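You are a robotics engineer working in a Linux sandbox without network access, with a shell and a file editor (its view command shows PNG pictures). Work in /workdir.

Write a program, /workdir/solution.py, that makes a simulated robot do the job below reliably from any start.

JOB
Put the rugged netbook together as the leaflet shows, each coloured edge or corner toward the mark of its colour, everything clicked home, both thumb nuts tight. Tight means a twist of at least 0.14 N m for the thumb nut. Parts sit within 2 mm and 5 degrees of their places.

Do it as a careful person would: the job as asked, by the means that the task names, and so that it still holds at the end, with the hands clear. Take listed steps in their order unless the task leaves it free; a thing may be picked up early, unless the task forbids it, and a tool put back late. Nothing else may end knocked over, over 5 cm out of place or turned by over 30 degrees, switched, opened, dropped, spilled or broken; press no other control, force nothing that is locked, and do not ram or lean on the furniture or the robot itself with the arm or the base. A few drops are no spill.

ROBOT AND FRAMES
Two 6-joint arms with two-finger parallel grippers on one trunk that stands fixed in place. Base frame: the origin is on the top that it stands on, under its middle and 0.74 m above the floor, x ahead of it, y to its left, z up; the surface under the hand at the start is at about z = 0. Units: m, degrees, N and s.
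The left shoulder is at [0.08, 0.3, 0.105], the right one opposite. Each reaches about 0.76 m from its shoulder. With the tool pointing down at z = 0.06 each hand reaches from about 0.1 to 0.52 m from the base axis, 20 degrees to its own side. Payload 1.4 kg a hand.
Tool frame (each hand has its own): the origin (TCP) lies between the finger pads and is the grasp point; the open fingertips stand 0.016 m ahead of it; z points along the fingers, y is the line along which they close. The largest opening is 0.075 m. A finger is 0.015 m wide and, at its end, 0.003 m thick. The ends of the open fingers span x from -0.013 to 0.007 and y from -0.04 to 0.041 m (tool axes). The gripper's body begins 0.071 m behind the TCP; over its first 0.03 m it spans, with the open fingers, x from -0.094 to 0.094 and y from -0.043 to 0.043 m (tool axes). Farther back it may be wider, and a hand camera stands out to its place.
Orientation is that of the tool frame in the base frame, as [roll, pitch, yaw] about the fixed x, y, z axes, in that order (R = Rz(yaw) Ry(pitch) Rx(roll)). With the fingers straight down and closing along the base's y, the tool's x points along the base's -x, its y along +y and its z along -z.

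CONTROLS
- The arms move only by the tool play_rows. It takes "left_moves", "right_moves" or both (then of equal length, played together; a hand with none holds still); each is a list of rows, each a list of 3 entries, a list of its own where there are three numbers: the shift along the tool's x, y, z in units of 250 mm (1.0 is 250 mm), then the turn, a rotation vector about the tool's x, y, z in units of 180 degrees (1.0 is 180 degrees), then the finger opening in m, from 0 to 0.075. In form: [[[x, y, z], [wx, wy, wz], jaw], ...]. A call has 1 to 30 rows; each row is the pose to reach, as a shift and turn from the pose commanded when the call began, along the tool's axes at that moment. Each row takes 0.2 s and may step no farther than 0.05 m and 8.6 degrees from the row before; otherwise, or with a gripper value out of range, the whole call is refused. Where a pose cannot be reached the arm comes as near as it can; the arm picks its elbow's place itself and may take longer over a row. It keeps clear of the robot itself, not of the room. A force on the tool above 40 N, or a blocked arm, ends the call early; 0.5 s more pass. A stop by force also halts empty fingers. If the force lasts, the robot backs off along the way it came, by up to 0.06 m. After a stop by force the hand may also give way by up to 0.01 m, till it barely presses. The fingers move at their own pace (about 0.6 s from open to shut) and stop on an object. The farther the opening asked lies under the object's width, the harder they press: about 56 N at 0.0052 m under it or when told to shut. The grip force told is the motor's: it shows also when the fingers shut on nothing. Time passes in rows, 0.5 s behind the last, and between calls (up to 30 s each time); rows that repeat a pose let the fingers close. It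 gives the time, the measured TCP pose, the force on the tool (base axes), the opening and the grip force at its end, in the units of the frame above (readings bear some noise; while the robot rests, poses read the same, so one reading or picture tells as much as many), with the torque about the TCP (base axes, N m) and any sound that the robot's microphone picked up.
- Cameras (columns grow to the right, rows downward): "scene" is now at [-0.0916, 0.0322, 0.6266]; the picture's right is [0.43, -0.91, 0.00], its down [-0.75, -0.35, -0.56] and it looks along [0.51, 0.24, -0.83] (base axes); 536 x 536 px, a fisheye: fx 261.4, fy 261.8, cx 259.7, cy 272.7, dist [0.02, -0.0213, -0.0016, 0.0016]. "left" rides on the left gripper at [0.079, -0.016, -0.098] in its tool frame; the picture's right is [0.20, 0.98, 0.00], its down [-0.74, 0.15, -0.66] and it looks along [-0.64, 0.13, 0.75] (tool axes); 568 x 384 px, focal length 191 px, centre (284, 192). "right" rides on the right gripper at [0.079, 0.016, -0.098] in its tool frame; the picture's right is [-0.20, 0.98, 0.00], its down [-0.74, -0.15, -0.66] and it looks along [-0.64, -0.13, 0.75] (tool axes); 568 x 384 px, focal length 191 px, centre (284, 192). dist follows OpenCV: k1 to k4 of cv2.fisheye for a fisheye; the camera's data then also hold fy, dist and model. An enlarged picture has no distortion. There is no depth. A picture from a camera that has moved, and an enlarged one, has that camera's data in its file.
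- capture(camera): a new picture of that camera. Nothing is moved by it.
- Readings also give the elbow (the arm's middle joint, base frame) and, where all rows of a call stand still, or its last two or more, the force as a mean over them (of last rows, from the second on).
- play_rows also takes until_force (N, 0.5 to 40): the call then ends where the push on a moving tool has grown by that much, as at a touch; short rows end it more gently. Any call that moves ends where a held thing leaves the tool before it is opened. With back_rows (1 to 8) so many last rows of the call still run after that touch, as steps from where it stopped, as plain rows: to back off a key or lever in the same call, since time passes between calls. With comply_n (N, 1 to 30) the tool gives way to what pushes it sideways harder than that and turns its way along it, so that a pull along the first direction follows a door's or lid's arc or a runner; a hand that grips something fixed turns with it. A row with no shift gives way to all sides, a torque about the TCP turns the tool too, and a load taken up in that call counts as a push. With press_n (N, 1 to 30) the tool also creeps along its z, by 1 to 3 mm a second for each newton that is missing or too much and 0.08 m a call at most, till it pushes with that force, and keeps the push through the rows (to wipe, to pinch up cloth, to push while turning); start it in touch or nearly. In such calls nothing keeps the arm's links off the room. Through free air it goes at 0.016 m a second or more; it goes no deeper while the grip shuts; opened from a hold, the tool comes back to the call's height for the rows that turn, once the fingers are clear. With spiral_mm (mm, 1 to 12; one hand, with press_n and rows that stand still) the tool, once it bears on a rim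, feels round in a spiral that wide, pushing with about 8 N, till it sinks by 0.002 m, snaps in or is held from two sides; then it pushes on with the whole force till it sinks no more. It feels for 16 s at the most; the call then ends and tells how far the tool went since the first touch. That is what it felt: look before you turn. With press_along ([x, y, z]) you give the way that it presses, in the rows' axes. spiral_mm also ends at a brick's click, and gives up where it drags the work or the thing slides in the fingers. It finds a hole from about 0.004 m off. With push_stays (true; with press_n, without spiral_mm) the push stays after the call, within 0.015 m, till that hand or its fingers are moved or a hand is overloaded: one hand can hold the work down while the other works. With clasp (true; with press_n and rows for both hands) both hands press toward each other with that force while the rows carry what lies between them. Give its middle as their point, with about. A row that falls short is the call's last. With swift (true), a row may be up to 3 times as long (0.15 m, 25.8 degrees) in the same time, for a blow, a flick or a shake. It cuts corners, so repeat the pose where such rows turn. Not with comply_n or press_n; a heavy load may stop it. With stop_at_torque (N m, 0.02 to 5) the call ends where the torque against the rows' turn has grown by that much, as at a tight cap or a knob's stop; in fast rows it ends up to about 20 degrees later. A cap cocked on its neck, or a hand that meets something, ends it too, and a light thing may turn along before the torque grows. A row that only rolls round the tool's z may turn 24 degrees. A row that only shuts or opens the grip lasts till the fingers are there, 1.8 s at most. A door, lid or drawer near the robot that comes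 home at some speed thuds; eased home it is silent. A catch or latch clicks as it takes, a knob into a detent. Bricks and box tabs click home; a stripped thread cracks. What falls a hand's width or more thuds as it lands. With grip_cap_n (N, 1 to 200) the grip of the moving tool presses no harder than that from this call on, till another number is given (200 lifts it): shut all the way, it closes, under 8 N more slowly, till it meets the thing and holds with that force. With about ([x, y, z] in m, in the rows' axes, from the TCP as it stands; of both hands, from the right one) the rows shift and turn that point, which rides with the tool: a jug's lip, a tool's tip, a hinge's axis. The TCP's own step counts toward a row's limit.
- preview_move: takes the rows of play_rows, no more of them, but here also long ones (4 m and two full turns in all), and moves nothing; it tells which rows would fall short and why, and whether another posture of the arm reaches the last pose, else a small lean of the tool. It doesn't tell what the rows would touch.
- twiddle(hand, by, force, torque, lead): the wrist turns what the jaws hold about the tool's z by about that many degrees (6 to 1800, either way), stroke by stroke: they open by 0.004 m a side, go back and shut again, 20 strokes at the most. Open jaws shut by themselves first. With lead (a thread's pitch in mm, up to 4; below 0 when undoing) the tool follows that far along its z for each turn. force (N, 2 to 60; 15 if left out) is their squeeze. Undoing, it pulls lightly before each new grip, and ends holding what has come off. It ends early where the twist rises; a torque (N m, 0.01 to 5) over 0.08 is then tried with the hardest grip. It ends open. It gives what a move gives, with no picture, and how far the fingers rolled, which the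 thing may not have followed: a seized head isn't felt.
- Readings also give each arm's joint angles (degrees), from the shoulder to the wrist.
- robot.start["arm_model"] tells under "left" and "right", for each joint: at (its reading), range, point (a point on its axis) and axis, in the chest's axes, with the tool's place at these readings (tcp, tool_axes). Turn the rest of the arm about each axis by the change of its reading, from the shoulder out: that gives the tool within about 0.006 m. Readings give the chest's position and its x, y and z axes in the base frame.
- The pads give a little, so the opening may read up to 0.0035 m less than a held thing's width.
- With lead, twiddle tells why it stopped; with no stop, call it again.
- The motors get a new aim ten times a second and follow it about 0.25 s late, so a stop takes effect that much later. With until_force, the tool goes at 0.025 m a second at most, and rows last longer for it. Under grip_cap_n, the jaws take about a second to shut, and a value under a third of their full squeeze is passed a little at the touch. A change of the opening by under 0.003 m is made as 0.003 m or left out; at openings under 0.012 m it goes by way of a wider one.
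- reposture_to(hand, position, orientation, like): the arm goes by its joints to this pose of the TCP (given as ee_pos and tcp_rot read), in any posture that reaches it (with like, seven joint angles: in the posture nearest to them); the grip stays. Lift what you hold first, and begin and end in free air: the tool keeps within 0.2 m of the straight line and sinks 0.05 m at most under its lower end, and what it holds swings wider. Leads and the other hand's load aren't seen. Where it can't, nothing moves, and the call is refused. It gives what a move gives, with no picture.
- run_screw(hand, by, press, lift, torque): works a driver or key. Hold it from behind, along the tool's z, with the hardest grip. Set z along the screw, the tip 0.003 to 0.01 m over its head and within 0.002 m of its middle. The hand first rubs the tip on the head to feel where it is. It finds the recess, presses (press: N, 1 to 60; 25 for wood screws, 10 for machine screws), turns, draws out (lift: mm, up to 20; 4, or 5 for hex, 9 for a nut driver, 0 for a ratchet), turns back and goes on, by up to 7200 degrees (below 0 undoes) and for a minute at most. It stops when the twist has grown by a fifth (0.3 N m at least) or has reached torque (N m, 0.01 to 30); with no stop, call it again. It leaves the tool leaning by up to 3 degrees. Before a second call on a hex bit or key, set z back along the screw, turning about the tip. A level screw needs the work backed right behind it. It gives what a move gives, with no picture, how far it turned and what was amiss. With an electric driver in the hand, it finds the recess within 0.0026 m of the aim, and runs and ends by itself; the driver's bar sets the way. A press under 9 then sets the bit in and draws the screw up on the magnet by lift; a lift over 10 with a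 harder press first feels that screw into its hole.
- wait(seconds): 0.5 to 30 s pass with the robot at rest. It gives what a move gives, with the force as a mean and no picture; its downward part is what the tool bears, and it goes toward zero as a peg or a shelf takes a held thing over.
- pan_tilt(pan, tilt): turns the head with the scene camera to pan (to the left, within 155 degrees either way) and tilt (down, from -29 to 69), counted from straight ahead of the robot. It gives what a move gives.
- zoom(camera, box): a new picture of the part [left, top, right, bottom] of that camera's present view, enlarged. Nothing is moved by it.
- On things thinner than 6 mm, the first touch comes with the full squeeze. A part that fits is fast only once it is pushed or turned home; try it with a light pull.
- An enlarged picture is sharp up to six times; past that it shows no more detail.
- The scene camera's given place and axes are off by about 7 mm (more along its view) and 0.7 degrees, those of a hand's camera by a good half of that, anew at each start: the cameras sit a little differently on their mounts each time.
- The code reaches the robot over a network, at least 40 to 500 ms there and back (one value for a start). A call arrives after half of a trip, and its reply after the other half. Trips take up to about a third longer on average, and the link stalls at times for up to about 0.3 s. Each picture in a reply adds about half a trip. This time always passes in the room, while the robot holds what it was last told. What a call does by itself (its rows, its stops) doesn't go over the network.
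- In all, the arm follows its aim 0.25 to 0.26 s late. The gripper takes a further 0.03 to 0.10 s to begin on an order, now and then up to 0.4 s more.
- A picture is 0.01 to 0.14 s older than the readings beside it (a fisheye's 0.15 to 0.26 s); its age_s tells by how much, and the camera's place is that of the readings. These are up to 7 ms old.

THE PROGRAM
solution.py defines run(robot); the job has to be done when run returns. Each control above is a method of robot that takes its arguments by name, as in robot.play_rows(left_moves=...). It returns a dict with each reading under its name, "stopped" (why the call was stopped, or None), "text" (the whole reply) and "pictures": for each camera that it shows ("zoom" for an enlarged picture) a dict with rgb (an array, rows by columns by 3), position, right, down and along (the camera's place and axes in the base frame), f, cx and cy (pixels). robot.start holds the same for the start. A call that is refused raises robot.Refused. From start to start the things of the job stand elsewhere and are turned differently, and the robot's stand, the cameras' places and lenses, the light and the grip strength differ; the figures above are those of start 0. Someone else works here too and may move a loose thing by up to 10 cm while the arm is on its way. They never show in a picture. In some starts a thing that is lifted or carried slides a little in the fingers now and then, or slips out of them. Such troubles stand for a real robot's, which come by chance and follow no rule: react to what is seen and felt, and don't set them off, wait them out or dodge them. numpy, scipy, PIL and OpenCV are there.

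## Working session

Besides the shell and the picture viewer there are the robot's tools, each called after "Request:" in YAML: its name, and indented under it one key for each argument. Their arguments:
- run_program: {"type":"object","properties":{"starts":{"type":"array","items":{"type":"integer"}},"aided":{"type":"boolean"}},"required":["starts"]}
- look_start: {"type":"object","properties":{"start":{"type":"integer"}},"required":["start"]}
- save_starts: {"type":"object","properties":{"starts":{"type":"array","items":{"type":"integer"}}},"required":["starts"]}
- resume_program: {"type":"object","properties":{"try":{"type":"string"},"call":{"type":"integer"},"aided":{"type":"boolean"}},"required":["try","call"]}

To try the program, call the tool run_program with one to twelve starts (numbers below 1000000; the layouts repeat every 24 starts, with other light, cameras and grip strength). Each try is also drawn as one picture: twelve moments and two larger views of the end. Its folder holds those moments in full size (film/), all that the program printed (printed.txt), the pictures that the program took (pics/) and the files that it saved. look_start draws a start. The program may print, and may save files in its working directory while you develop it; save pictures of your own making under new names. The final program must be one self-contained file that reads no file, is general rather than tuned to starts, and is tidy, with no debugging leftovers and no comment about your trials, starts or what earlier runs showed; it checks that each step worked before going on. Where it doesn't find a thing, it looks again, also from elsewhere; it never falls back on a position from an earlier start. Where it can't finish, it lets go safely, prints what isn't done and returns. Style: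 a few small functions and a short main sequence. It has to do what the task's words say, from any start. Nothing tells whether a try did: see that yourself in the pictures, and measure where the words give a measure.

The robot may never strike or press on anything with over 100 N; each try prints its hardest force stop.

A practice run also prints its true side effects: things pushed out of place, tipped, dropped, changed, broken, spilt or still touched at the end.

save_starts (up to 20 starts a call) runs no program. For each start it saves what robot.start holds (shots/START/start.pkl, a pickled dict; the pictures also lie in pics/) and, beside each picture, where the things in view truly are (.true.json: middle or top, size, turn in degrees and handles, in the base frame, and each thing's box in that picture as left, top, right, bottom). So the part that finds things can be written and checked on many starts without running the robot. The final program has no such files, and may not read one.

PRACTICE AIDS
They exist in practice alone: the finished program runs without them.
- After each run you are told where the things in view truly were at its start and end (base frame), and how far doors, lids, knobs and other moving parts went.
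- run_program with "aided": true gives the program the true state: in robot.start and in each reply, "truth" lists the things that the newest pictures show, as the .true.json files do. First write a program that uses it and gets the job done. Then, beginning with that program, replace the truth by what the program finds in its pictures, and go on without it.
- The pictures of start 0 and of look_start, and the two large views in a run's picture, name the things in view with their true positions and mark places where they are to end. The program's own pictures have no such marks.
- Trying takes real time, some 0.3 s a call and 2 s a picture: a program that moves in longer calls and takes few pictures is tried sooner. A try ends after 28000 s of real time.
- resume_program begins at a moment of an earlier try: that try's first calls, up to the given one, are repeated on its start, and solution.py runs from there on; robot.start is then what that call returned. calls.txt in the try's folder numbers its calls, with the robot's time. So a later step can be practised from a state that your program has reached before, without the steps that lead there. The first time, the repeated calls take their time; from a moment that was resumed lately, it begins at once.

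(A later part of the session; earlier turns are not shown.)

```bash
cd /workdir; sed -n 1,520p solution.py
```

```text
"""Puts the rugged netbook together.

Every thing on the bench is modelled from convex blocks and located by fitting its edges to the pictures. The arms are
calibrated against the netbook. Then each part is taken, measured between the fingers, set into its seat, made fast
and checked, in the leaflet's order; a step that goes wrong is cleared up and begun anew.
"""
from collections import namedtuple
from contextlib import suppress
from functools import lru_cache
from itertools import accumulate, islice, product

import cv2
import numpy as np
from scipy.optimize import least_squares
from scipy.spatial.transform import Rotation

MM = 0.001
UP = np.array([0.0, 0.0, 1.0])


# ---------------------------------------------------------------- poses (4 x 4 matrices)

def turn(vector):
    return cv2.Rodrigues(np.asarray(vector, float))[0]


def turn_of(matrix):
    return Rotation.from_matrix(matrix[:3, :3]).as_rotvec()


def pose(place=(0, 0, 0), rotation=np.eye(3)):
    result = np.eye(4)
    result[:3, :3], result[:3, 3] = rotation, place
    return result


def flat(x=0.0, y=0.0, z=0.0, yaw=0.0):
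    return pose((x, y, z), turn(UP * np.radians(yaw)))


def inv(p):
    return pose(-p[:3, :3].T @ p[:3, 3], p[:3, :3].T)


def apply(p, points):
    return np.asarray(points) @ p[:3, :3].T + p[:3, 3]


def nudge(p, step):
    """The pose moved by a shift and a turn along its own axes."""
    return p @ pose(step[:3], turn(step[3:]))


def between(a, b):
    """The step that nudges pose a to pose b."""
    d = inv(a) @ b
    return np.r_[d[:3, 3], turn_of(d)]


def yaw_of(p):
    return np.degrees(np.arctan2(p[1, 0], p[0, 0]))


def unit(v):
    return v / (np.linalg.norm(v, axis=-1, keepdims=True) + 1e-12)


def spread(mm, degrees):
    """Standard deviations of a pose along and about its own axes."""
    return np.r_[np.broadcast_to(mm, 3) * MM, np.radians(np.broadcast_to(degrees, 3))]


# ---------------------------------------------------------------- shapes made of convex blocks (given in mm)

def block(lower, upper, low, high, colour, traced=True):
    """A convex block between two level polygons. The edges of traced blocks are looked for in pictures."""
    rings = [np.c_[np.array(ring, float), np.full(len(ring), z)] * MM for ring, z in ((lower, low), (upper, high))]
    return *rings, np.array(colour, float), traced


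def prism(corners, low, high, colour, traced=True):
    return block(corners, corners, low, high, colour, traced)


def oblong(x0, x1, y0, y1):
    return np.array([[x0, y0], [x1, y0], [x1, y1], [x0, y1]])


def slab(x0, x1, y0, y1, low, high, colour, traced=True):
    return prism(oblong(x0, x1, y0, y1), low, high, colour, traced)


def box(x, y, width, depth, low, high, colour, traced=True):
    return slab(x - width / 2, x + width / 2, y - depth / 2, y + depth / 2, low, high, colour, traced)


def disc(x, y, width, low, high, colour, traced=True, depth=None):
    angles = np.arange(20) * np.pi / 10
    radii = np.array([width, depth or width]) / 2 * 1.008
    return prism(np.c_[np.cos(angles), np.sin(angles)] * radii + [x, y], low, high, colour, traced)


class Shape:
    """Convex blocks, kept as bounding planes and as points along their edges."""

    def __init__(self, blocks, spacing=1.5 * MM):
        self.blocks = blocks
        planes, colours, edges, self.first = [], [], [], []
        for lower, upper, colour, traced in blocks:
            low, high = lower[0, 2], upper[0, 2]
            along_lower, along_upper = np.roll(lower, -1, 0) - lower, np.roll(upper, -1, 0) - upper
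            out = unit(np.cross(along_lower, upper - lower))
            self.first.append(len(planes))
            planes += [[0, 0, 1, high], [0, 0, -1, -low], *np.c_[out, (out * lower).sum(1)]]
            colours += [colour] + [0.6 * colour] * (len(lower) + 1)
            for i in range(len(lower) if traced else 0):
                lines = [(upper[i], along_upper[i], UP, out[i], 0)]
                if high - low > 0.6 * MM:
                    lines += [(lower[i], along_lower[i], -UP, out[i], 0),
                              (lower[i], upper[i] - lower[i], out[i - 1], out[i], len(lower) > 8)]
                for origin, run, one, other, smooth in lines:
                    count = max(1, int(np.linalg.norm(run) / spacing))
                    points = origin + np.arange(1, count + 1)[:, None] / (count + 1) * run
                    edges.append(np.c_[points, np.tile([*unit(run), *one, *other, smooth], (count, 1))])
        self.planes, self.colours = np.array(planes, np.float32), np.array(colours)
        self.owner = np.searchsorted(self.first, np.arange(len(planes)), 'right') - 1
        self.edges = np.concatenate([np.zeros((0, 13)), *edges])
        self.corners = np.concatenate([ring for b in blocks for ring in b[:2]])

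    def cast(self, eye, rays):
        """How far each ray runs to the shape, and the colour that it meets."""
        facing = rays.astype(np.float32) @ self.planes[:, :3].T
        facing[facing == 0] = 1e-9
        reach = (self.planes[:, 3] - self.planes[:, :3] @ eye.astype(np.float32)) / facing
        entries = np.where(facing < 0, reach, -np.inf)
        enter = np.maximum.reduceat(entries, self.first, axis=1)
        leave = np.minimum.reduceat(np.where(facing > 0, reach, np.inf), self.first, axis=1)
        enter[(enter > leave) | (enter < 0)] = np.inf
        nearest = enter.argmin(1)
        face = np.where(self.owner == nearest[:, None], entries, -np.inf).argmax(1)
        return enter.min(1), self.colours[face]

    def gaps(self, points):
        """About how far each point lies from the shape; below zero inside it."""
        beyond = points.astype(np.float32) @ self.planes[:, :3].T - self.planes[:, 3]
        return np.maximum.reduceat(beyond, self.first, axis=1).min(1)


# ---------------------------------------------------------------- fitting a shape to pictures

class View:
    """One picture without distortion. Points are given in the camera's frame."""

    def __init__(self, picture):
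        self.f, self.centre = picture['f'], np.array([picture['cx'], picture['cy']]) - 0.5
        self.rgb = cv2.GaussianBlur(picture['rgb'].astype(np.float32), (0, 0), 0.6)
        self.size = np.array(self.rgb.shape[1::-1])
        axes = np.array([picture['right'], picture['down'], picture['along']]).T
        self.told = pose(picture['position'], Rotation.from_matrix(axes).as_matrix())

    def pixels(self, points):
        return self.f * points[..., :2] / np.maximum(points[..., 2:], 1e-3) + self.centre

    def rays(self, pixels):
        return np.c_[(pixels - self.centre) / self.f, np.ones(len(pixels))]

    def holds(self, pixels, margin=2):
        return ((pixels > margin) & (pixels < self.size - 1 - margin)).all(-1)

    def colours(self, pixels):
        grid = pixels.reshape(len(pixels), -1, 2).astype(np.float32)
        found = cv2.remap(self.rgb, grid, None, cv2.INTER_LINEAR, borderMode=cv2.BORDER_REPLICATE)
        return found.reshape(*pixels.shape[:-1], 3)


def trace(scene, rays, backdrop):
    """Depth and colour along camera rays; scene lists (shape, pose in the camera's frame)."""
    depth, colour = np.full(len(rays), np.inf), np.tile(np.array(backdrop, float), (len(rays), 1))
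    for shape, place in scene:
        reach, met = shape.cast(inv(place)[:3, 3], rays @ place[:3, :3])
        nearer = reach < depth
        depth[nearer], colour[nearer] = reach[nearer], met[nearer]
    return depth, colour


def expected_edges(view, shape, place, others, most=700):
    """The edge points that the view should show: their indices, normals and changes of colour."""
    edges = shape.edges
    sight = inv(place)[:3, 3] - edges[:, :3]
    one, other = (sight * edges[:, 6:9]).sum(1) > 0, (sight * edges[:, 9:12]).sum(1) > 0
    points = apply(place, edges[:, :3])
    pixels = view.pixels(points)
    index = np.flatnonzero(np.where(edges[:, 12] > 0, one != other, one | other) & view.holds(pixels, 4))
    index = np.random.default_rng(0).permutation(index)[:3 * most]
    points, pixels = points[index], pixels[index]
    ahead = view.pixels(points + 1e-4 * edges[index, 3:6] @ place[:3, :3].T)
    normals = unit(ahead - pixels)[:, ::-1] * [1, -1]
    rays = view.rays(np.r_[pixels, pixels + 1.2 * normals, pixels - 1.2 * normals])
    depth, colour = trace([(shape, place), *others], rays, (np.nan,) * 3)
    depth, colour = depth.reshape(3, -1), colour.reshape(3, -1, 3)
    change = colour[1] - colour[2]
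    known = ~np.isnan(change[:, 0])
    shown = (depth[0] > points[:, 2] - 0.4 * MM) & (depth[1:].min(0) > points[:, 2] - 6 * MM)
    keep = np.flatnonzero(shown & (~known | (np.linalg.norm(change, axis=1) > 14)))[:most]
    return index[keep], normals[keep], change[keep]


def edge_strength(view, pixels, normals, change, reach):
    """How well the picture shows each expected edge, at half-pixel steps along its normal."""
    steps = np.arange(-2 * reach - 2, 2 * reach + 3) / 2
    line = pixels[:, None] + steps[:, None] * normals[:, None]
    side = (normals[:, ::-1] * [1.2, -1.2])[:, None]
    profile = view.colours(line - side) + view.colours(line) + view.colours(line + side)
    slope = (profile[:, 4:] - profile[:, :-4]) / 3
    size = np.linalg.norm(slope, axis=2)
    agree = np.maximum((slope * unit(np.nan_to_num(change))[:, None]).sum(2), 0)
    return steps[2:-2], np.where(np.isnan(change[:, :1]), size, agree ** 2 / (size + 1e-6))


def edge_candidates(view, pixels, normals, change, reach, count=3):
    """Offsets along the normals of the clearest edges, and a weight for each."""
    steps, strength = edge_strength(view, pixels, normals, change, reach)
    before, here, after = strength[:, :-2], strength[:, 1:-1], strength[:, 2:]
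    peaks = np.where((here >= before) & (here > after) & (here > 4), here, 0)
    offsets = steps[1:-1] + 0.25 * (before - after) / np.minimum(before - 2 * here + after, -1e-6)
    best = np.argsort(-peaks, 1)[:, :count]
    peaks, offsets = np.take_along_axis(peaks, best, 1), np.take_along_axis(offsets, best, 1)
    weights = peaks / (peaks + 15) * peaks / (peaks[:, :1] + 1e-6)
    return np.where(peaks > 0, offsets, 0), weights


def edge_slopes(view, place, points, normals):
    """How each edge point moves along its normal, in pixels, when the pose is nudged."""
    seen = apply(place, points)
    slope = np.c_[normals, -(normals * seen[:, :2]).sum(1) / seen[:, 2]] * view.f / seen[:, 2:]
    slope = slope @ place[:3, :3]
    return np.c_[slope, np.cross(points, slope)]


def fit(view, shape, guess, doubt, others, reaches, start=None):
    """Fits the shape's pose in the camera's frame to its edges in the view.

    doubt gives the standard deviations of the guess, reaches how far to look in each round (mm).
    Returns the pose, the share of the expected edges that were found and the pose's covariance.
    """
    place, prior = guess if start is None else start, np.diag(doubt ** -2.0)
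    share, information = 0.0, prior
    for reach in reaches:
        index, normals, change = expected_edges(view, shape, place, others)
        if len(index) < 12:
            return place, 0.0, np.diag(doubt ** 2)
        points = shape.edges[index, :3]
        seen, slopes = apply(place, points), edge_slopes(view, place, points, normals)
        span = max(2, int(round(reach * MM * view.f / np.median(seen[:, 2]))))
        offsets, weights = edge_candidates(view, view.pixels(seen), normals, change, span)
        step, back = np.zeros(6), between(place, guess)
        for scale in np.maximum(np.geomspace(0.6, 0.15, 8) * span, 0.8):
            misses = offsets - (slopes @ step)[:, None]
            belief = weights / (1 + (misses / scale) ** 2) ** 2
            pick = belief.argmax(1)[:, None]
            weight = np.take_along_axis(belief, pick, 1)[:, 0] / (4 * scale ** 2)
            information = prior + (slopes.T * weight) @ slopes
            target = np.take_along_axis(offsets, pick, 1)[:, 0]
            step = np.linalg.solve(information, prior @ back + slopes.T @ (weight * target))
        place = nudge(place, step)
        share = np.mean(((np.abs(misses) < 1.3) & (weights > 0.1)).any(1))
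    return place, share, np.linalg.inv(information)


def best_fit(view, shape, guess, doubt, others, reaches, tries, enough=0.85):
    """Fits from the guess and then, till enough edges are found, from other poses within the doubt."""
    steps, fits = np.random.default_rng(0).uniform(-1.5, 1.5, (tries, 6)) * doubt, []
    for step in [np.zeros(6), *steps]:
        found = fit(view, shape, guess, doubt, others, reaches, nudge(guess, step))
        fits.append((found[1] - 0.02 * np.linalg.norm(between(guess, found[0]) / doubt), found))
        if found[1] > enough:
            break
    return max(fits, key=lambda pair: pair[0])[1]


# ---------------------------------------------------------------- searching for a shape on the bench

BLUE, PINK, UNKNOWN = (68, 95, 122), (160, 115, 121), (np.nan,) * 3


def tones(rgb):
    """Two measures of hue and one of brightness, all zero for the blue bench mat."""
    red, green, blue = np.moveaxis(np.log((np.asarray(rgb, np.float32) + 8) / (np.array(BLUE, np.float32) + 8)), -1, 0)
    return np.stack([red - green, blue - green, 0.1 * (red + 2 * green + blue)], -1)


def near_hue(found, colour, width):
    return np.linalg.norm((found - tones(colour))[..., :2], axis=-1) < width


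def balanced(rgb, valid):
    """The tones without the camera's colour cast, going by the blue mat or else by the pink one."""
    found = tones(rgb)
    blue, pink = valid & near_hue(found, BLUE, 0.16), valid & near_hue(found, PINK, 0.13)
    if blue.sum() > 0.3 * pink.sum():
        return found - np.median(found[blue], 0)
    return found - np.median(found[pink], 0) + tones(PINK) if pink.any() else found


def plane_grid(place, half, step, height):
    """A grid of points at the given height over a pose; rows run along its y, columns along its x."""
    count = np.ceil(np.broadcast_to(half, 2) / step).astype(int)
    x, y = np.meshgrid(np.arange(-count[0], count[0] + 1) * step, np.arange(-count[1], count[1] + 1) * step)
    return apply(place, np.stack([x, y, np.full(x.shape, height)], -1))


def rectify(view, grid, others):
    """At the grid's points: how the view differs from what lies beneath them, the tones of that, and which are seen."""
    pixels, sparse, size = view.pixels(grid), grid[1::3, 1::3], grid.shape[1::-1]
    depth, colour = trace(others, sparse.reshape(-1, 3), BLUE)
    clear = ((depth > 1 - 0.008 / sparse[..., 2].ravel()) & ~np.isnan(colour[:, 0])).reshape(sparse.shape[:2]).astype(np.uint8)
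    valid = view.holds(pixels) & (grid[..., 2] > 0.01) & (cv2.resize(clear, size) > 0)
    beneath = cv2.resize(np.nan_to_num(tones(colour)).reshape(sparse.shape), size) * valid[..., None]
    found = balanced(view.colours(pixels), valid)
    found *= 1 - np.exp(-(np.linalg.norm((found - tones(PINK))[..., :2], axis=-1, keepdims=True) / 0.14) ** 4)
    return found * valid[..., None] - beneath, beneath, valid


def likeness(found, beneath, valid, shape, place, grid, margin):
    """For each shift over the rectified picture: how much it looks like the shape does from the camera."""
    def slide(picture, pattern):
        return cv2.matchTemplate(picture.astype(np.float32), pattern, cv2.TM_CCORR)

    depth, colour = trace([(shape, place)], grid.reshape(-1, 3), BLUE)
    body = np.isfinite(depth).reshape(grid.shape[:2]).astype(np.float32)
    mask = cv2.dilate(body, cv2.getStructuringElement(cv2.MORPH_ELLIPSE, (2 * margin + 1,) * 2))
    wanted, body = (cv2.GaussianBlur(image, (0, 0), 0.7) for image in (tones(colour).reshape(grid.shape), body))
    power = (wanted ** 2).sum(2)
    seen, agreement = slide(valid, power), slide(found, wanted)
    scale = slide((found ** 2).sum(2), mask) + seen + 0.4 * (power.sum() - seen)
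    if beneath.any():
        agreement -= slide((found * beneath).sum(2), body)
        scale += slide((beneath ** 2).sum(2), body ** 2) - 2 * slide(beneath, wanted * body[..., None])
    return 2 * agreement / (scale + 0.02 * power.sum())


def edge_maps(rgb):
    """For each of twelve directions: how clearly the picture shows an edge that runs that way."""
    maps = []
    for angle in np.radians(range(0, 180, 15)):
        y, x = np.mgrid[-6:7, -6:7]
        along, across = x * np.cos(angle) + y * np.sin(angle), y * np.cos(angle) - x * np.sin(angle)
        kernel = across * np.exp(-along ** 2 / 18 - across ** 2 / 1.5)
        maps.append(np.linalg.norm(cv2.filter2D(rgb, -1, kernel / np.abs(kernel).sum()), axis=2))
    maps = np.maximum(maps - 0.6 * np.roll(maps, 6, 0), 0)
    return np.array([cv2.dilate(strength / (strength + 4), np.ones((3, 3))) for strength in maps.astype(np.float32)])


def outlined(maps, shape, place, yaw, step, shifts):
    """For each shift over the rectified picture: how clearly the upper edges of the turned shape show."""
    edges = shape.edges[shape.edges[:, 8] > 0.9]
    edges, eye, top = edges[::len(edges) // 120 + 1], inv(place)[:3, 3], shape.corners[:, 2].max()
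    points = apply(flat(yaw=yaw), edges[:, :3])
    cells = (eye + (points - eye) * (top - eye[2]) / (points[:, 2:] - eye[2])) / step + maps.shape[1] // 2 - shifts
    ways = np.round((np.degrees(np.arctan2(edges[:, 4], edges[:, 3])) + yaw) / 15).astype(int) % 12
    size = 2 * shifts + 1
    return sum(maps[way, y:y + size, x:x + size] for way, (x, y, _) in zip(ways, cells.round().astype(int))) / len(ways)


def search(view, shape, guess, radius, yaws, others, by_edges=False):
    """The likeliest of the shape's poses that lie level with the guess and within radius of it: (likeness, pose)."""
    extent = np.linalg.norm(shape.corners[:, :2], axis=1).max()
    step, top = max(extent / 36, 0.5 * MM, radius / 100, guess[2, 3] / view.f), shape.corners[:, 2].max()
    margin, shifts = int(round(3 * MM / step)) + 1, int(radius / step)
    grid = plane_grid(guess, extent + top + margin * step, step, top)
    wide = plane_grid(guess, (len(grid) // 2 + shifts - 0.1) * step, step, top)
    rectified = rectify(view, wide, others)
    scores = np.array([likeness(*rectified, shape, guess @ flat(yaw=yaw), grid, margin) for yaw in yaws])
    if by_edges:
        maps = edge_maps(view.colours(view.pixels(wide))) * rectified[2]
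        scores = np.clip(scores, 0, 0.7) * [outlined(maps, shape, guess, yaw, step, shifts) for yaw in yaws]
    k, row, column = np.unravel_index(scores.argmax(), scores.shape)
    return scores.max(), guess @ flat((column - shifts) * step, (row - shifts) * step, 0, yaws[k])


# ---------------------------------------------------------------- the netbook and its parts
# The netbook's frame lies on the middle of the mainboard, with y toward the battery bay. Each part's frame lies
# under its middle (the heat sink's under its plate), turned as the part sits in the netbook.

BOARD, GREEN, DARK, BLACK, GREY = (38, 72, 50), (40, 90, 55), (40, 40, 42), (15, 15, 15), (76, 77, 81)
WHITE, CREAM, STEEL, COPPER, TAN = (190, 190, 188), (160, 157, 145), (130, 130, 130), (150, 85, 40), (160, 135, 85)
YELLOW, ORANGE, RED, NAVY, PURPLE = (175, 145, 35), (195, 95, 25), (160, 30, 35), (35, 62, 115), (62, 40, 95)
RIM, FLOOR = 14.8, -20.6
BOARD_HEIGHT = 23.5 * MM
STUDS = [(36, 68.5), (36, -68.5)]
PEGS = [(-137, -66.5), (-137, 117.4), (137, -66.5), (137, 117.4)]


def holes(places, width, top, colour=BLACK):
    return [disc(x, y, width, top, top + 0.05, colour) for x, y in places]


def brackets(x, y, width, depth, leg):
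    """The four corner brackets round a seat."""
    corners = [(x + i * (width / 2 + 3), y + j * (depth / 2 + 3), i, j) for i, j in product((1, -1), repeat=2)]
    return [slab(*sorted([u, u - i * a]), *sorted([v, v - j * b]), 0, 4.7, DARK, False)
            for u, v, i, j in corners for a, b in ((leg + 2.5, 2.5), (2.5, leg + 2.5))]


def pins(x, y, dx, dy, top):
    return [box(x + k * dx, y + k * dy, 2.6, 2.6, 0, top, STEEL, False) for k in (1, -1)]


NETBOOK = Shape([
    slab(-127, 127, -80, 80, FLOOR, 0, BOARD, False), slab(-103.5, 103.5, 83.25, 132.65, FLOOR, -3, GREY),
    slab(-149.4, -122.2, -82.4, 132.65, FLOOR, RIM, GREY), slab(122.2, 149.4, -82.4, 132.65, FLOOR, RIM, GREY),
    slab(-122.2, 122.2, -82.4, -77.65, FLOOR, RIM, GREY), slab(-122.2, 122.2, 77.6, 83.25, FLOOR, RIM, GREY),
    slab(-122.2, -103.5, 83.25, 132.65, FLOOR, RIM, GREY), slab(103.5, 122.2, 83.25, 132.65, FLOOR, RIM, GREY),
    slab(126, 146.15, -4.6, 55.65, RIM, RIM + 0.15, WHITE), slab(46.85, 79.05, 78.55, 83.75, RIM, RIM + 0.3, ORANGE),
    box(-16.05, 45.5, 32.9, 32.9, 0, 2, TAN), prism([[-45.15, 63.3], [-33.75, 74.65], [-45.15, 74.65]], 0, 0.2, WHITE),
    box(80, 50.55, 34.15, 5, 0, 0.55, ORANGE), box(105.55, 65.5, 6, 10, 0, 0.55, RED), disc(33, 38.5, 16, 0, 2.45, DARK),
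    box(-4.05, 11.7, 56, 4, 0, 2, YELLOW), box(-4.05, -1.45, 60, 22.2, 0, 1.95, DARK),
    box(-4.05, -32.35, 56, 4, 0, 2, YELLOW), box(-4.05, -45.5, 60, 22.2, 0, 1.95, DARK),
    box(-80.1, -13.95, 20, 4, 0, 2, YELLOW), box(-80.1, -26.5, 23.9, 21.1, 0, 1.95, DARK),
    *[box(x, y, side, side, 0, 0.9, DARK)
      for x, y, side in [(-95, 65.5, 9.9), (60, 61.5, 8.9), (-50.1, -22.5, 7.9), (42, -14.5, 11.9)]],
    *[disc(x, y, 12, 0, 15, GREY) for x, y in STUDS], *[disc(x, y, 5, 15, 25, (160,) * 3) for x, y in STUDS],
    *[disc(x, y, 6.85, RIM, 18.4, (55,) * 3) for x, y in PEGS],
    *brackets(-16.05, 45.5, 35, 35, 4.1), *brackets(-4.05, -1.5, 67.6, 30, 5), *brackets(-4.05, -45.5, 67.6, 30, 5),
    *brackets(-80.1, -26.5, 30, 26.8, 4), *brackets(80, 9.5, 54, 78.5, 9.8), *brackets(92, 65.5, 14, 16, 2.5),
    *[box(33 + i * 8.7, 38.5 + j * 8.7, 5, 5, 0, 6.2, DARK, False) for i, j in product((1, -1), repeat=2)],
    *pins(-77.9, 19.5, 21, 21, 7), *pins(-16.05, 45.5, 24, 14, 14.4), *pins(-78, -55.5, 24, 0, 8),
    *pins(78, -55.5, 24, 0, 8)], 2 * MM)

HULL = Shape([slab(-151, 151, -84, 134, FLOOR, RIM + 1, UNKNOWN, False)])

SHAPES = {
    'fan': Shape([box(0, 0, 50, 50, 0, 10.7, DARK), disc(0, 0, 18.2, 10.7, 11, STEEL),
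                  *holes([(21, 21), (-21, -21)], 4.2, 10.7)], MM),
    'processor': Shape([box(0, 0, 35, 35, 0, 1.8, GREEN), box(0, 0, 24, 24, 1.8, 3, STEEL),
                        prism([[-17.1, 7.3], [-7.3, 17.1], [-17.1, 17.1]], 1.8, 1.95, WHITE)], MM),
    'heat sink': Shape([box(0, 0, 60, 40, 0, 3, COPPER), *holes([(24, 14), (-24, -14)], 3.8, 3),
                        slab(-5, 15, -3.8, 3.8, 3, 6, COPPER, False), slab(-102, -24, 8.25, 15.75, 3, 6, COPPER),
                        slab(-102, -94.5, -3.5, 8.25, 3, 6, COPPER), slab(-102, -89.2, -49.6, -3.5, -2.3, 8, COPPER)]),
    'clip': Shape([box(0, 0, 65.8, 10.8, 0, 2.5, BLUE, False), box(0, 0, 65.8, 10.8, 2.5, 2.6, STEEL),
                   *holes([(27.8, 0), (-27.8, 0)], 3.9, 2.6, BLUE)], MM),
    'coin cell': Shape([disc(0, 0, 20, 0, 3.1, BLUE, False), disc(0, 0, 20, 3.1, 3.2, STEEL)], MM),
    'wireless card': Shape([box(0, 0, 30, 26.9, 0, 1.3, PURPLE), slab(-13.1, 13.1, 9.1, 13.4, 1.3, 1.45, YELLOW),
                            box(0, -2, 24, 18, 1.3, 3.2, STEEL), box(0, -2, 20.1, 13.1, 3.2, 3.3, WHITE)], MM),
    'memory': Shape([box(0, 0, 67.8, 29.9, 1.1, 2.5, NAVY), slab(-31.3, 31.3, 11.05, 14.85, 2.5, 2.65, YELLOW),
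                     *[box(x, -1.7, 11.1, 14.1, 2.5, 3.9, DARK) for x in (-22.2, -8.05, 8.05, 22.2)],
                     box(-15.1, -1.7, 24.3, 10.3, 3.9, 4, WHITE)], MM),
    'speaker': Shape([box(0, 0, 56, 15.8, 0, 12, DARK), disc(0, 0, 29, 12, 12.2, STEEL, depth=11.2),
                      *holes([(24, 0), (-24, 0)], 4.1, 12)], MM),
    'inlet': Shape([box(0, 0, 13.6, 15.75, 0, 12, CREAM), slab(2.65, 6.75, -7.2, 7.2, 12, 12.1, RED)], 0.7 * MM),
    'disk': Shape([box(0, 0, 54, 78.3, 0, 8.4, BLUE, False), box(0, 0, 54, 78.3, 8.4, 8.5, STEEL),
                   slab(-22.1, 22.1, -28.4, 11.8, 8.5, 8.6, WHITE), slab(-20, 20, 36.15, 39, 8.5, 8.8, ORANGE)]),
    'cover': Shape([box(0, 0, 250, 164.2, 0, 2, GREY), box(0, 0, 129, 13, 2, 12, GREY, False),
                    slab(-78.4, -22, -58.2, -31.9, 2, 2.1, WHITE), *holes(STUDS, 6.5, 2, BLUE),
                    *[box(-80.2, 29 + 5 * k, 40, 2.2, 2, 2.1, DARK, abs(k) == 3) for k in range(-3, 4)]], 2 * MM),
    'nut': Shape([disc(0, 0, 19.65, 0, 9, BLUE, False), disc(0, 0, 19.65, 9, 9.1, STEEL),
                  *holes([(0, 0)], 5.65, 9.1, (40, 55, 70))], MM),
    'battery': Shape([box(0, 0, 206, 47.4, 0, 20, DARK), slab(-81, -20.7, -12.8, -4.9, 20, 20.1, WHITE),
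                      slab(47.5, 80.9, -24, -21.2, 1, 20.3, ORANGE)], 2 * MM),
    'foot': Shape([disc(0, 0, 18, 0, 11.5, ORANGE), disc(0, 0, 15, 11.5, 13, ORANGE, False)], MM),
}

# What else stands about: the leaflet from the middle of its lower edge, the pink mat from its middle, and the robot's
# own mast and arm bases, and the room that an arm has to leave round that mast and round the other arm's base.
LEAFLET = Shape([block(oblong(-5, 200, -213, 213), oblong(128, 150, -213, 213), 0, 270, UNKNOWN, False)])
PINK_MAT = Shape([box(0, 0, 212, 238, 0, 4, PINK, False)])
STANDS = Shape([disc(-8, 0, 112, 0, 12, UNKNOWN, False),
                block(oblong(-60, 34, -42, 42), oblong(-160, -50, -42, 42), 0, 400, UNKNOWN, False),
                *[disc(60, y, 100, 0, 170, UNKNOWN, False) for y in (300, -300)],
                *[box(60, y, 84, 220, 0, 2, UNKNOWN, False) for y in (300, -300)]])
MAST_ROOM = Shape([block(oblong(-60, 62, -62, 62), oblong(-160, 12, -62, 62), 0, 400, UNKNOWN, False)])
BASE_ROOM = Shape([disc(0, 0, 225, 0, 250, UNKNOWN, False)])


@lru_cache(200)
def fingers(width):
    """Both fingers in the hand's frame at this opening (m)."""
    levels = [(0, 6, -0.15, 2.93), (26.3, 29.3, 0.75, 7.54), (66, 64.2, 3.34, 24.3)]
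    blocks = []
    for side in (1, -1):
        rings = [oblong(-6, back, *sorted(side * (width / MM / 2 + np.array(faces)))) for _, back, *faces in levels]
        blocks += [block(rings[k], rings[k + 1], levels[k][0], levels[k + 1][0], (60, 60, 60)) for k in (0, 1)]
    return Shape(blocks, MM)


# ---------------------------------------------------------------- the arms
# An arm's six angles: heading, upper arm, forearm and wrist pitch, wrist lean, roll. The hand's frame lies between
# the ends of the fingertips, with z up along the fingers, y along their closing line and the camera toward -x.

AXES = np.array([[0, 0, 1], [0, 1, 0], [0, 1, 0], [0, 1, 0], [1, 0, 0], [0, 0, 1]], float)
HAND_IN_TOOL = pose((1 * MM, 0, 16 * MM), np.diag([-1.0, 1, -1]))
STIFFNESS = np.array([80, 80, 80, 10, 10, 10])
PLAY = np.radians([0.32, 1.05, 0.9, 0.72, 0.86, 0.72])
WIDE, CRUISE, SHOULDER_TORQUE, WRIST_TORQUE = 0.075, 0.065, 11.2, 3.2
PARKED = np.radians([0, -40, 85, -135, 0, 0])
STRETCH, FOLD = np.radians([18, 130])

# Balls round the gripper, the camera, its stalk and its line of sight: x, y, z in the hand's frame and radius.
GRIPPER = MM * np.array([[44, 0, 115, 62], [20, 30, 85, 30], [20, -30, 85, 30], [74, 32, 102, 27], [74, -32, 102, 27],
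                         [45, 0, 170, 45], [-82, 16, 117, 22], [-82, -16, 117, 22], [-45, 0, 160, 25], [-26, 0, 38, 3],
                         [-52, 0, 76, 3]])


class Mishap(Exception):
    """A step didn't work."""


def ball_gap(balls, obstacles):
    """The least gap between the balls and the obstacles, which are (shape, pose) pairs."""
    return min((shape.gaps(apply(inv(place), balls[:, :3])) - balls[:, 3]).min() for shape, place in obstacles)


class Chain:
    """The geometry of one arm."""

    def __init__(self, start, side):
        model, used = start['arm_model'][side], [0, 1, 3, 4, 5, 6]
        points, axes = np.array(model['point'])[used] + start['chest position'], np.array(model['axis'])[used]
        hand = pose(np.add(model['tcp'], start['chest position']), np.array(model['tool_axes']).T) @ HAND_IN_TOOL
        wrist = points[5] + axes[5] * (axes[5] @ (points[4] - points[5]))
```

Request:
run_program:
  starts: [24,27,33,38]

```text
start 24: the program ran to its end; ended at 3173 s after 1329 calls; force stops 0; side effects: none; picture: runs/035_start24/film.png
truly, at the start (base frame, m): processor middle [0.176, -0.091, 0.014], turned 7.0 degrees; blower fan middle [0.487, 0.285, 0.006], turned 106.0 degrees; copper heat sink middle [0.374, -0.286, 0.009], turned 82.0 degrees; slim disk middle [0.499, 0.421, 0.005], turned 0.0 degrees; charging inlet middle [0.479, -0.025, 0.006], turned -136.0 degrees; speaker middle [0.139, 0.057, 0.006], turned -3.0 degrees; speaker middle [0.468, 0.171, 0.006], turned 124.0 degrees; service cover middle [0.15, 0.533, 0.006], turned -101.0 degrees; spring clip middle [0.215, -0.272, 0.014], turned -23.0 degrees; blue memory board middle [0.245, -0.102, 0.014], turned -83.0 degrees; blue memory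 board middle [0.258, -0.206, 0.014], turned -83.0 degrees; wireless card middle [0.185, -0.16, 0.014], turned -83.0 degrees; coin cell middle [0.193, -0.22, 0.014], turned -83.0 degrees; netbook battery middle [0.416, 0.479, 0.01], turned -90.0 degrees; rubber foot middle [0.32, 0.336, 0.007], turned -8.0 degrees; rubber foot middle [0.159, 0.291, 0.007], turned 154.0 degrees
truly, at the end (base frame, m): service cover middle [0.288, 0.15, 0.044], turned -90.0 degrees; thumb nut middle [0.357, 0.114, 0.045], turned -81.0 degrees; thumb nut middle [0.22, 0.114, 0.045], turned -41.0 degrees; netbook battery middle [0.397, 0.15, 0.03], turned -90.0 degrees; rubber foot middle [0.222, 0.287, 0.045], turned 35.0 degrees; rubber foot middle [0.159, 0.291, 0.007], turned 154.0 degrees; rubber foot middle [0.222, 0.013, 0.045], turned -58.0 degrees; rubber foot middle [0.406, 0.287, 0.045], turned 139.0 degrees
no way is found to bring the foot to its seat
no way is found to bring the foot to its seat
no way is found to bring the foot to its seat
no way is found to bring the foot to its seat
no way is found to bring the foot to its seat
no way is found to bring the foot to its seat
no way is found to bring the foot to its seat
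no way is found to bring the foot to its seat
no way is found to bring the foot to its seat
no way is found to bring the foot to its seat
Not fitted: foot

start 27: the program ran to its end; ended at 3292 s after 1433 calls; force stops 1, the hardest at 40 N; side effects: none; picture: runs/035_start27/film.png
truly, at the start (base frame, m): processor middle [0.216, -0.066, 0.014], turned 4.0 degrees; blower fan middle [0.477, 0.242, 0.006], turned -1.0 degrees; copper heat sink middle [0.491, -0.322, 0.003], turned 94.0 degrees; slim disk middle [0.093, 0.135, 0.005], turned -62.0 degrees; charging inlet middle [0.477, 0.138, 0.006], turned 176.0 degrees; speaker middle [0.472, -0.022, 0.006], turned -165.0 degrees; speaker middle [0.588, -0.085, 0.006], turned 114.0 degrees; service cover middle [0.203, 0.516, 0.006], turned 62.0 degrees; spring clip middle [0.242, -0.249, 0.014], turned -27.0 degrees; blue memory board middle [0.284, -0.081, 0.014], turned -86.0 degrees; blue memory board middle [0.29, -0.186, 0.014], turned -86.0 degrees; wireless card middle [0.22, -0.136, 0.014], turned -86.0 degrees; coin cell middle [0.224, -0.195, 0.014], turned -86.0 degrees; thumb nut middle [0.198, -0.329, 0.005], turned -55.0 degrees; netbook battery middle [0.422, 0.427, 0.01], turned 110.0 degrees; rubber foot middle [0.48, 0.186, 0.007], turned -20.0 degrees
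truly, at the end (base frame, m): service cover middle [0.29, 0.149, 0.044], turned -90.0 degrees; thumb nut middle [0.221, 0.114, 0.045], turned 164.0 degrees; thumb nut middle [0.358, 0.114, 0.045], turned -139.0 degrees; netbook battery middle [0.398, 0.15, 0.03], turned -90.0 degrees; rubber foot middle [0.224, 0.013, 0.045], turned -42.0 degrees; rubber foot middle [0.408, 0.013, 0.045], turned -179.0 degrees; rugged netbook middle [0.315, 0.15, 0.025], turned -90.0 degrees
the left arm was stopped: stopped in row 2 (left hand): the force on the tool passed its limit at 40 N (the readings are from after the stop); the commanded pose is now the measured one
The netbook is put together.

start 33: the program ran to its end; ended at 3065 s after 1365 calls; force stops 0; side effects: none; picture: runs/035_start33/film.png
truly, at the start (base frame, m): processor middle [0.2, -0.032, 0.014], turned 1.0 degrees; blower fan middle [0.435, 0.027, 0.006], turned -176.0 degrees; copper heat sink middle [0.512, -0.215, 0.003], turned 65.0 degrees; slim disk middle [0.435, 0.23, 0.005], turned 172.0 degrees; speaker middle [0.09, 0.183, 0.006], turned 10.0 degrees; speaker middle [0.452, -0.095, 0.006], turned -60.0 degrees; service cover middle [0.185, 0.518, 0.006], turned -82.0 degrees; spring clip middle [0.219, -0.216, 0.014], turned -29.0 degrees; blue memory board middle [0.268, -0.05, 0.014], turned -89.0 degrees; blue memory board middle [0.27, -0.155, 0.014], turned -89.0 degrees; wireless card middle [0.202, -0.102, 0.014], turned -89.0 degrees; coin cell middle [0.203, -0.162, 0.014], turned -89.0 degrees; thumb nut middle [0.089, 0.095, 0.005], turned -103.0 degrees; thumb nut middle [0.036, -0.148, 0.005], turned 48.0 degrees; netbook battery middle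 [0.381, 0.53, 0.01], turned -94.0 degrees; rubber foot middle [0.498, 0.55, 0.007], turned 68.0 degrees
truly, at the end (base frame, m): blower fan middle [0.259, 0.279, 0.029], turned -90.0 degrees; copper heat sink middle [0.268, 0.253, 0.029], turned -89.0 degrees; slim disk middle [0.416, 0.286, 0.005], turned 174.0 degrees; charging inlet middle [0.118, 0.013, 0.006], turned 131.0 degrees; speaker middle [0.09, 0.183, 0.006], turned 10.0 degrees; speaker middle [0.183, 0.279, 0.029], turned -90.0 degrees; service cover middle [0.185, 0.518, 0.006], turned -82.0 degrees; spring clip middle [0.284, 0.217, 0.035], turned 90.0 degrees; blue memory board middle [0.237, 0.205, 0.027], turned -90.0 degrees; blue memory board middle [0.193, 0.205, 0.027], turned -90.0 degrees; wireless card middle [0.212, 0.281, 0.027], turned -90.0 degrees; thumb nut middle [0.089, 0.095, 0.005], turned -103.0 degrees; thumb nut middle [0.036, -0.148, 0.005], turned 48.0 degrees; netbook battery middle [0.381, 0.53, 0.01], turned -94.0 degrees; rugged netbook middle [0.264, 0.201, 0.025], turned -90.0 degrees
the right hand doesn't settle
the right hand doesn't settle
the right hand doesn't settle
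the right hand doesn't settle
the coin cell is held too low
the fingers didn't close on the wireless card as they should
no way is found to bring the speaker to its seat
no way is found to bring the speaker to its seat
no way is found to bring the speaker to its seat
no way is found to bring the speaker to its seat
no way is found to bring the speaker to its seat
no way is found to bring the speaker to its seat
no way is found to bring the speaker to its seat
no way is found to bring the speaker to its seat
no way is found to bring the speaker to its seat
no way is found to bring the speaker to its seat
Not fitted: speaker, inlet, disk, cover, nut, nut, battery, foot, foot, foot, foot

start 38: the program ran to its end; ended at 5189 s after 1474 calls; force stops 0; side effects: none; picture: runs/035_start38/film.png
truly, at the start (base frame, m): processor middle [0.213, -0.083, 0.014], turned 0.0 degrees; blower fan middle [0.491, 0.292, 0.006], turned -18.0 degrees; copper heat sink middle [0.653, -0.133, 0.003], turned 4.0 degrees; slim disk middle [0.469, 0.199, 0.005], turned 4.0 degrees; charging inlet middle [0.093, 0.079, 0.006], turned -78.0 degrees; speaker middle [0.392, -0.339, 0.006], turned -52.0 degrees; speaker middle [0.457, -0.09, 0.006], turned -107.0 degrees; service cover middle [0.188, 0.513, 0.006], turned 65.0 degrees; spring clip middle [0.229, -0.268, 0.014], turned -30.0 degrees; blue memory board middle [0.28, -0.103, 0.014], turned -90.0 degrees; blue memory board middle [0.281, -0.208, 0.014], turned -90.0 degrees; wireless card middle [0.213, -0.153, 0.014], turned -90.0 degrees; coin cell middle [0.214, -0.213, 0.014], turned -90.0 degrees; thumb nut middle [0.474, -0.216, 0.005], turned -72.0 degrees; thumb nut middle [0.308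, -0.355, 0.005], turned 146.0 degrees; netbook battery middle [0.47, 0.596, 0.01], turned 16.0 degrees
truly, at the end (base frame, m): blower fan middle [0.308, 0.228, 0.029], turned -90.0 degrees; copper heat sink middle [0.318, 0.203, 0.029], turned -90.0 degrees; slim disk middle [0.469, 0.199, 0.005], turned 4.0 degrees; charging inlet middle [0.157, 0.031, 0.007], turned -173.0 degrees; speaker middle [0.233, 0.072, 0.029], turned 90.0 degrees; speaker middle [0.233, 0.228, 0.029], turned 90.0 degrees; service cover middle [0.188, 0.513, 0.006], turned 65.0 degrees; spring clip middle [0.334, 0.166, 0.035], turned -90.0 degrees; blue memory board middle [0.287, 0.154, 0.027], turned -91.0 degrees; blue memory board middle [0.243, 0.154, 0.027], turned -90.0 degrees; wireless card middle [0.262, 0.23, 0.027], turned -90.0 degrees; coin cell middle [0.327, 0.117, 0.027], turned 90.0 degrees; thumb nut middle [0.308, -0.355, 0.005], turned 146.0 degrees; netbook battery middle [0.47, 0.596, 0.01], turned 16.0 degrees; rubber foot middle [0.481, 0.37, 0.007], turned -72.0 degrees; rubber foot middle [0.511, 0.476, 0.007], turned -92.0 degrees
the left arm was stopped: stopped in row 23 (left hand): the held thing left the tool; the commanded pose is now the measured one
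no inlet is seen
no inlet is seen
no inlet is seen
no inlet is seen
no inlet is seen
no inlet is seen
no inlet is seen
the fingers didn't close on the inlet as they should
the fingers didn't close on the inlet as they should
Not fitted: inlet, disk, cover, nut, nut, battery, foot, foot, foot, foot
```

```bash
cd /workdir; mkdir -p dev/backup/c16a; cp dev/*.py dev/backup/c16a/; cp solution.py dev/backup/c16a/solution_035.py; for s in 24 33; do echo == $s; tail -n 45 runs/035_start$s/calls.txt | cut -c1-200; done; ls runs/035_start24
```

```text
== 24
1285 3003.4 s pan_tilt
1286 3004.6 s wait
1287 3004.8 s zoom
1288 3010.6 s reposture_to
1289 3017.1 s play_rows
1290 3017.2 s capture
1291 3018.5 s zoom
1292 3035.4 s play_rows
1293 3038.7 s play_rows
1294 3040.2 s pan_tilt
1295 3041.4 s wait
1296 3041.6 s zoom
1297 3049.4 s pan_tilt
1298 3050.6 s wait
1299 3050.7 s zoom
1300 3057.1 s reposture_to
1301 3063.8 s play_rows
1302 3063.9 s capture
1303 3065.2 s zoom
1304 3082.6 s play_rows
1305 3085.9 s play_rows
1306 3087.4 s pan_tilt
1307 3088.6 s wait
1308 3088.8 s zoom
1309 3097.1 s pan_tilt
1310 3098.2 s wait
1311 3098.4 s zoom
1312 3104.5 s reposture_to
1313 3111.2 s play_rows
1314 3111.3 s capture
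1315 3113.0 s zoom
1316 3129.2 s play_rows
1317 3132.5 s play_rows
1318 3134.0 s pan_tilt
1319 3135.2 s wait
1320 3135.4 s zoom
1321 3142.2 s pan_tilt
1322 3143.4 s wait
1323 3143.6 s zoom
1324 3147.7 s reposture_to
1325 3154.3 s play_rows
1326 3154.5 s capture
1327 3155.6 s zoom
1328 3169.5 s play_rows
1329 3172.8 s play_rows
== 33
1321 2883.4 s capture
1322 2884.0 s zoom
1323 2906.7 s preview_move
1324 2907.7 s preview_move
1325 2908.4 s preview_move
1326 2909.4 s preview_move
1327 2916.3 s play_rows
1328 2919.4 s play_rows
1329 2922.7 s play_rows
1330 2924.1 s pan_tilt
1331 2925.3 s wait
1332 2925.4 s zoom
1333 2930.6 s pan_tilt
1334 2931.7 s wait
1335 2931.9 s zoom
1336 2941.9 s reposture_to
1337 2948.9 s play_rows
1338 2952.2 s play_rows
1339 2952.3 s capture
1340 2953.0 s zoom
1341 2977.0 s preview_move
1342 2978.0 s preview_move
1343 2979.1 s preview_move
1344 2980.1 s preview_move
1345 2987.0 s play_rows
1346 2990.0 s play_rows
1347 2993.4 s play_rows
1348 2994.7 s pan_tilt
1349 2995.8 s wait
1350 2996.1 s zoom
1351 3001.9 s pan_tilt
1352 3003.1 s wait
1353 3003.2 s zoom
1354 3014.5 s reposture_to
1355 3021.4 s play_rows
1356 3024.7 s play_rows
1357 3024.9 s capture
1358 3025.6 s zoom
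1359 3049.1 s preview_move
1360 3049.8 s preview_move
1361 3050.9 s preview_move
1362 3051.9 s preview_move
1363 3058.8 s play_rows
1364 3062.0 s play_rows
1365 3065.3 s play_rows
calls.txt
film
film.png
pics
printed.txt
solution.py
```

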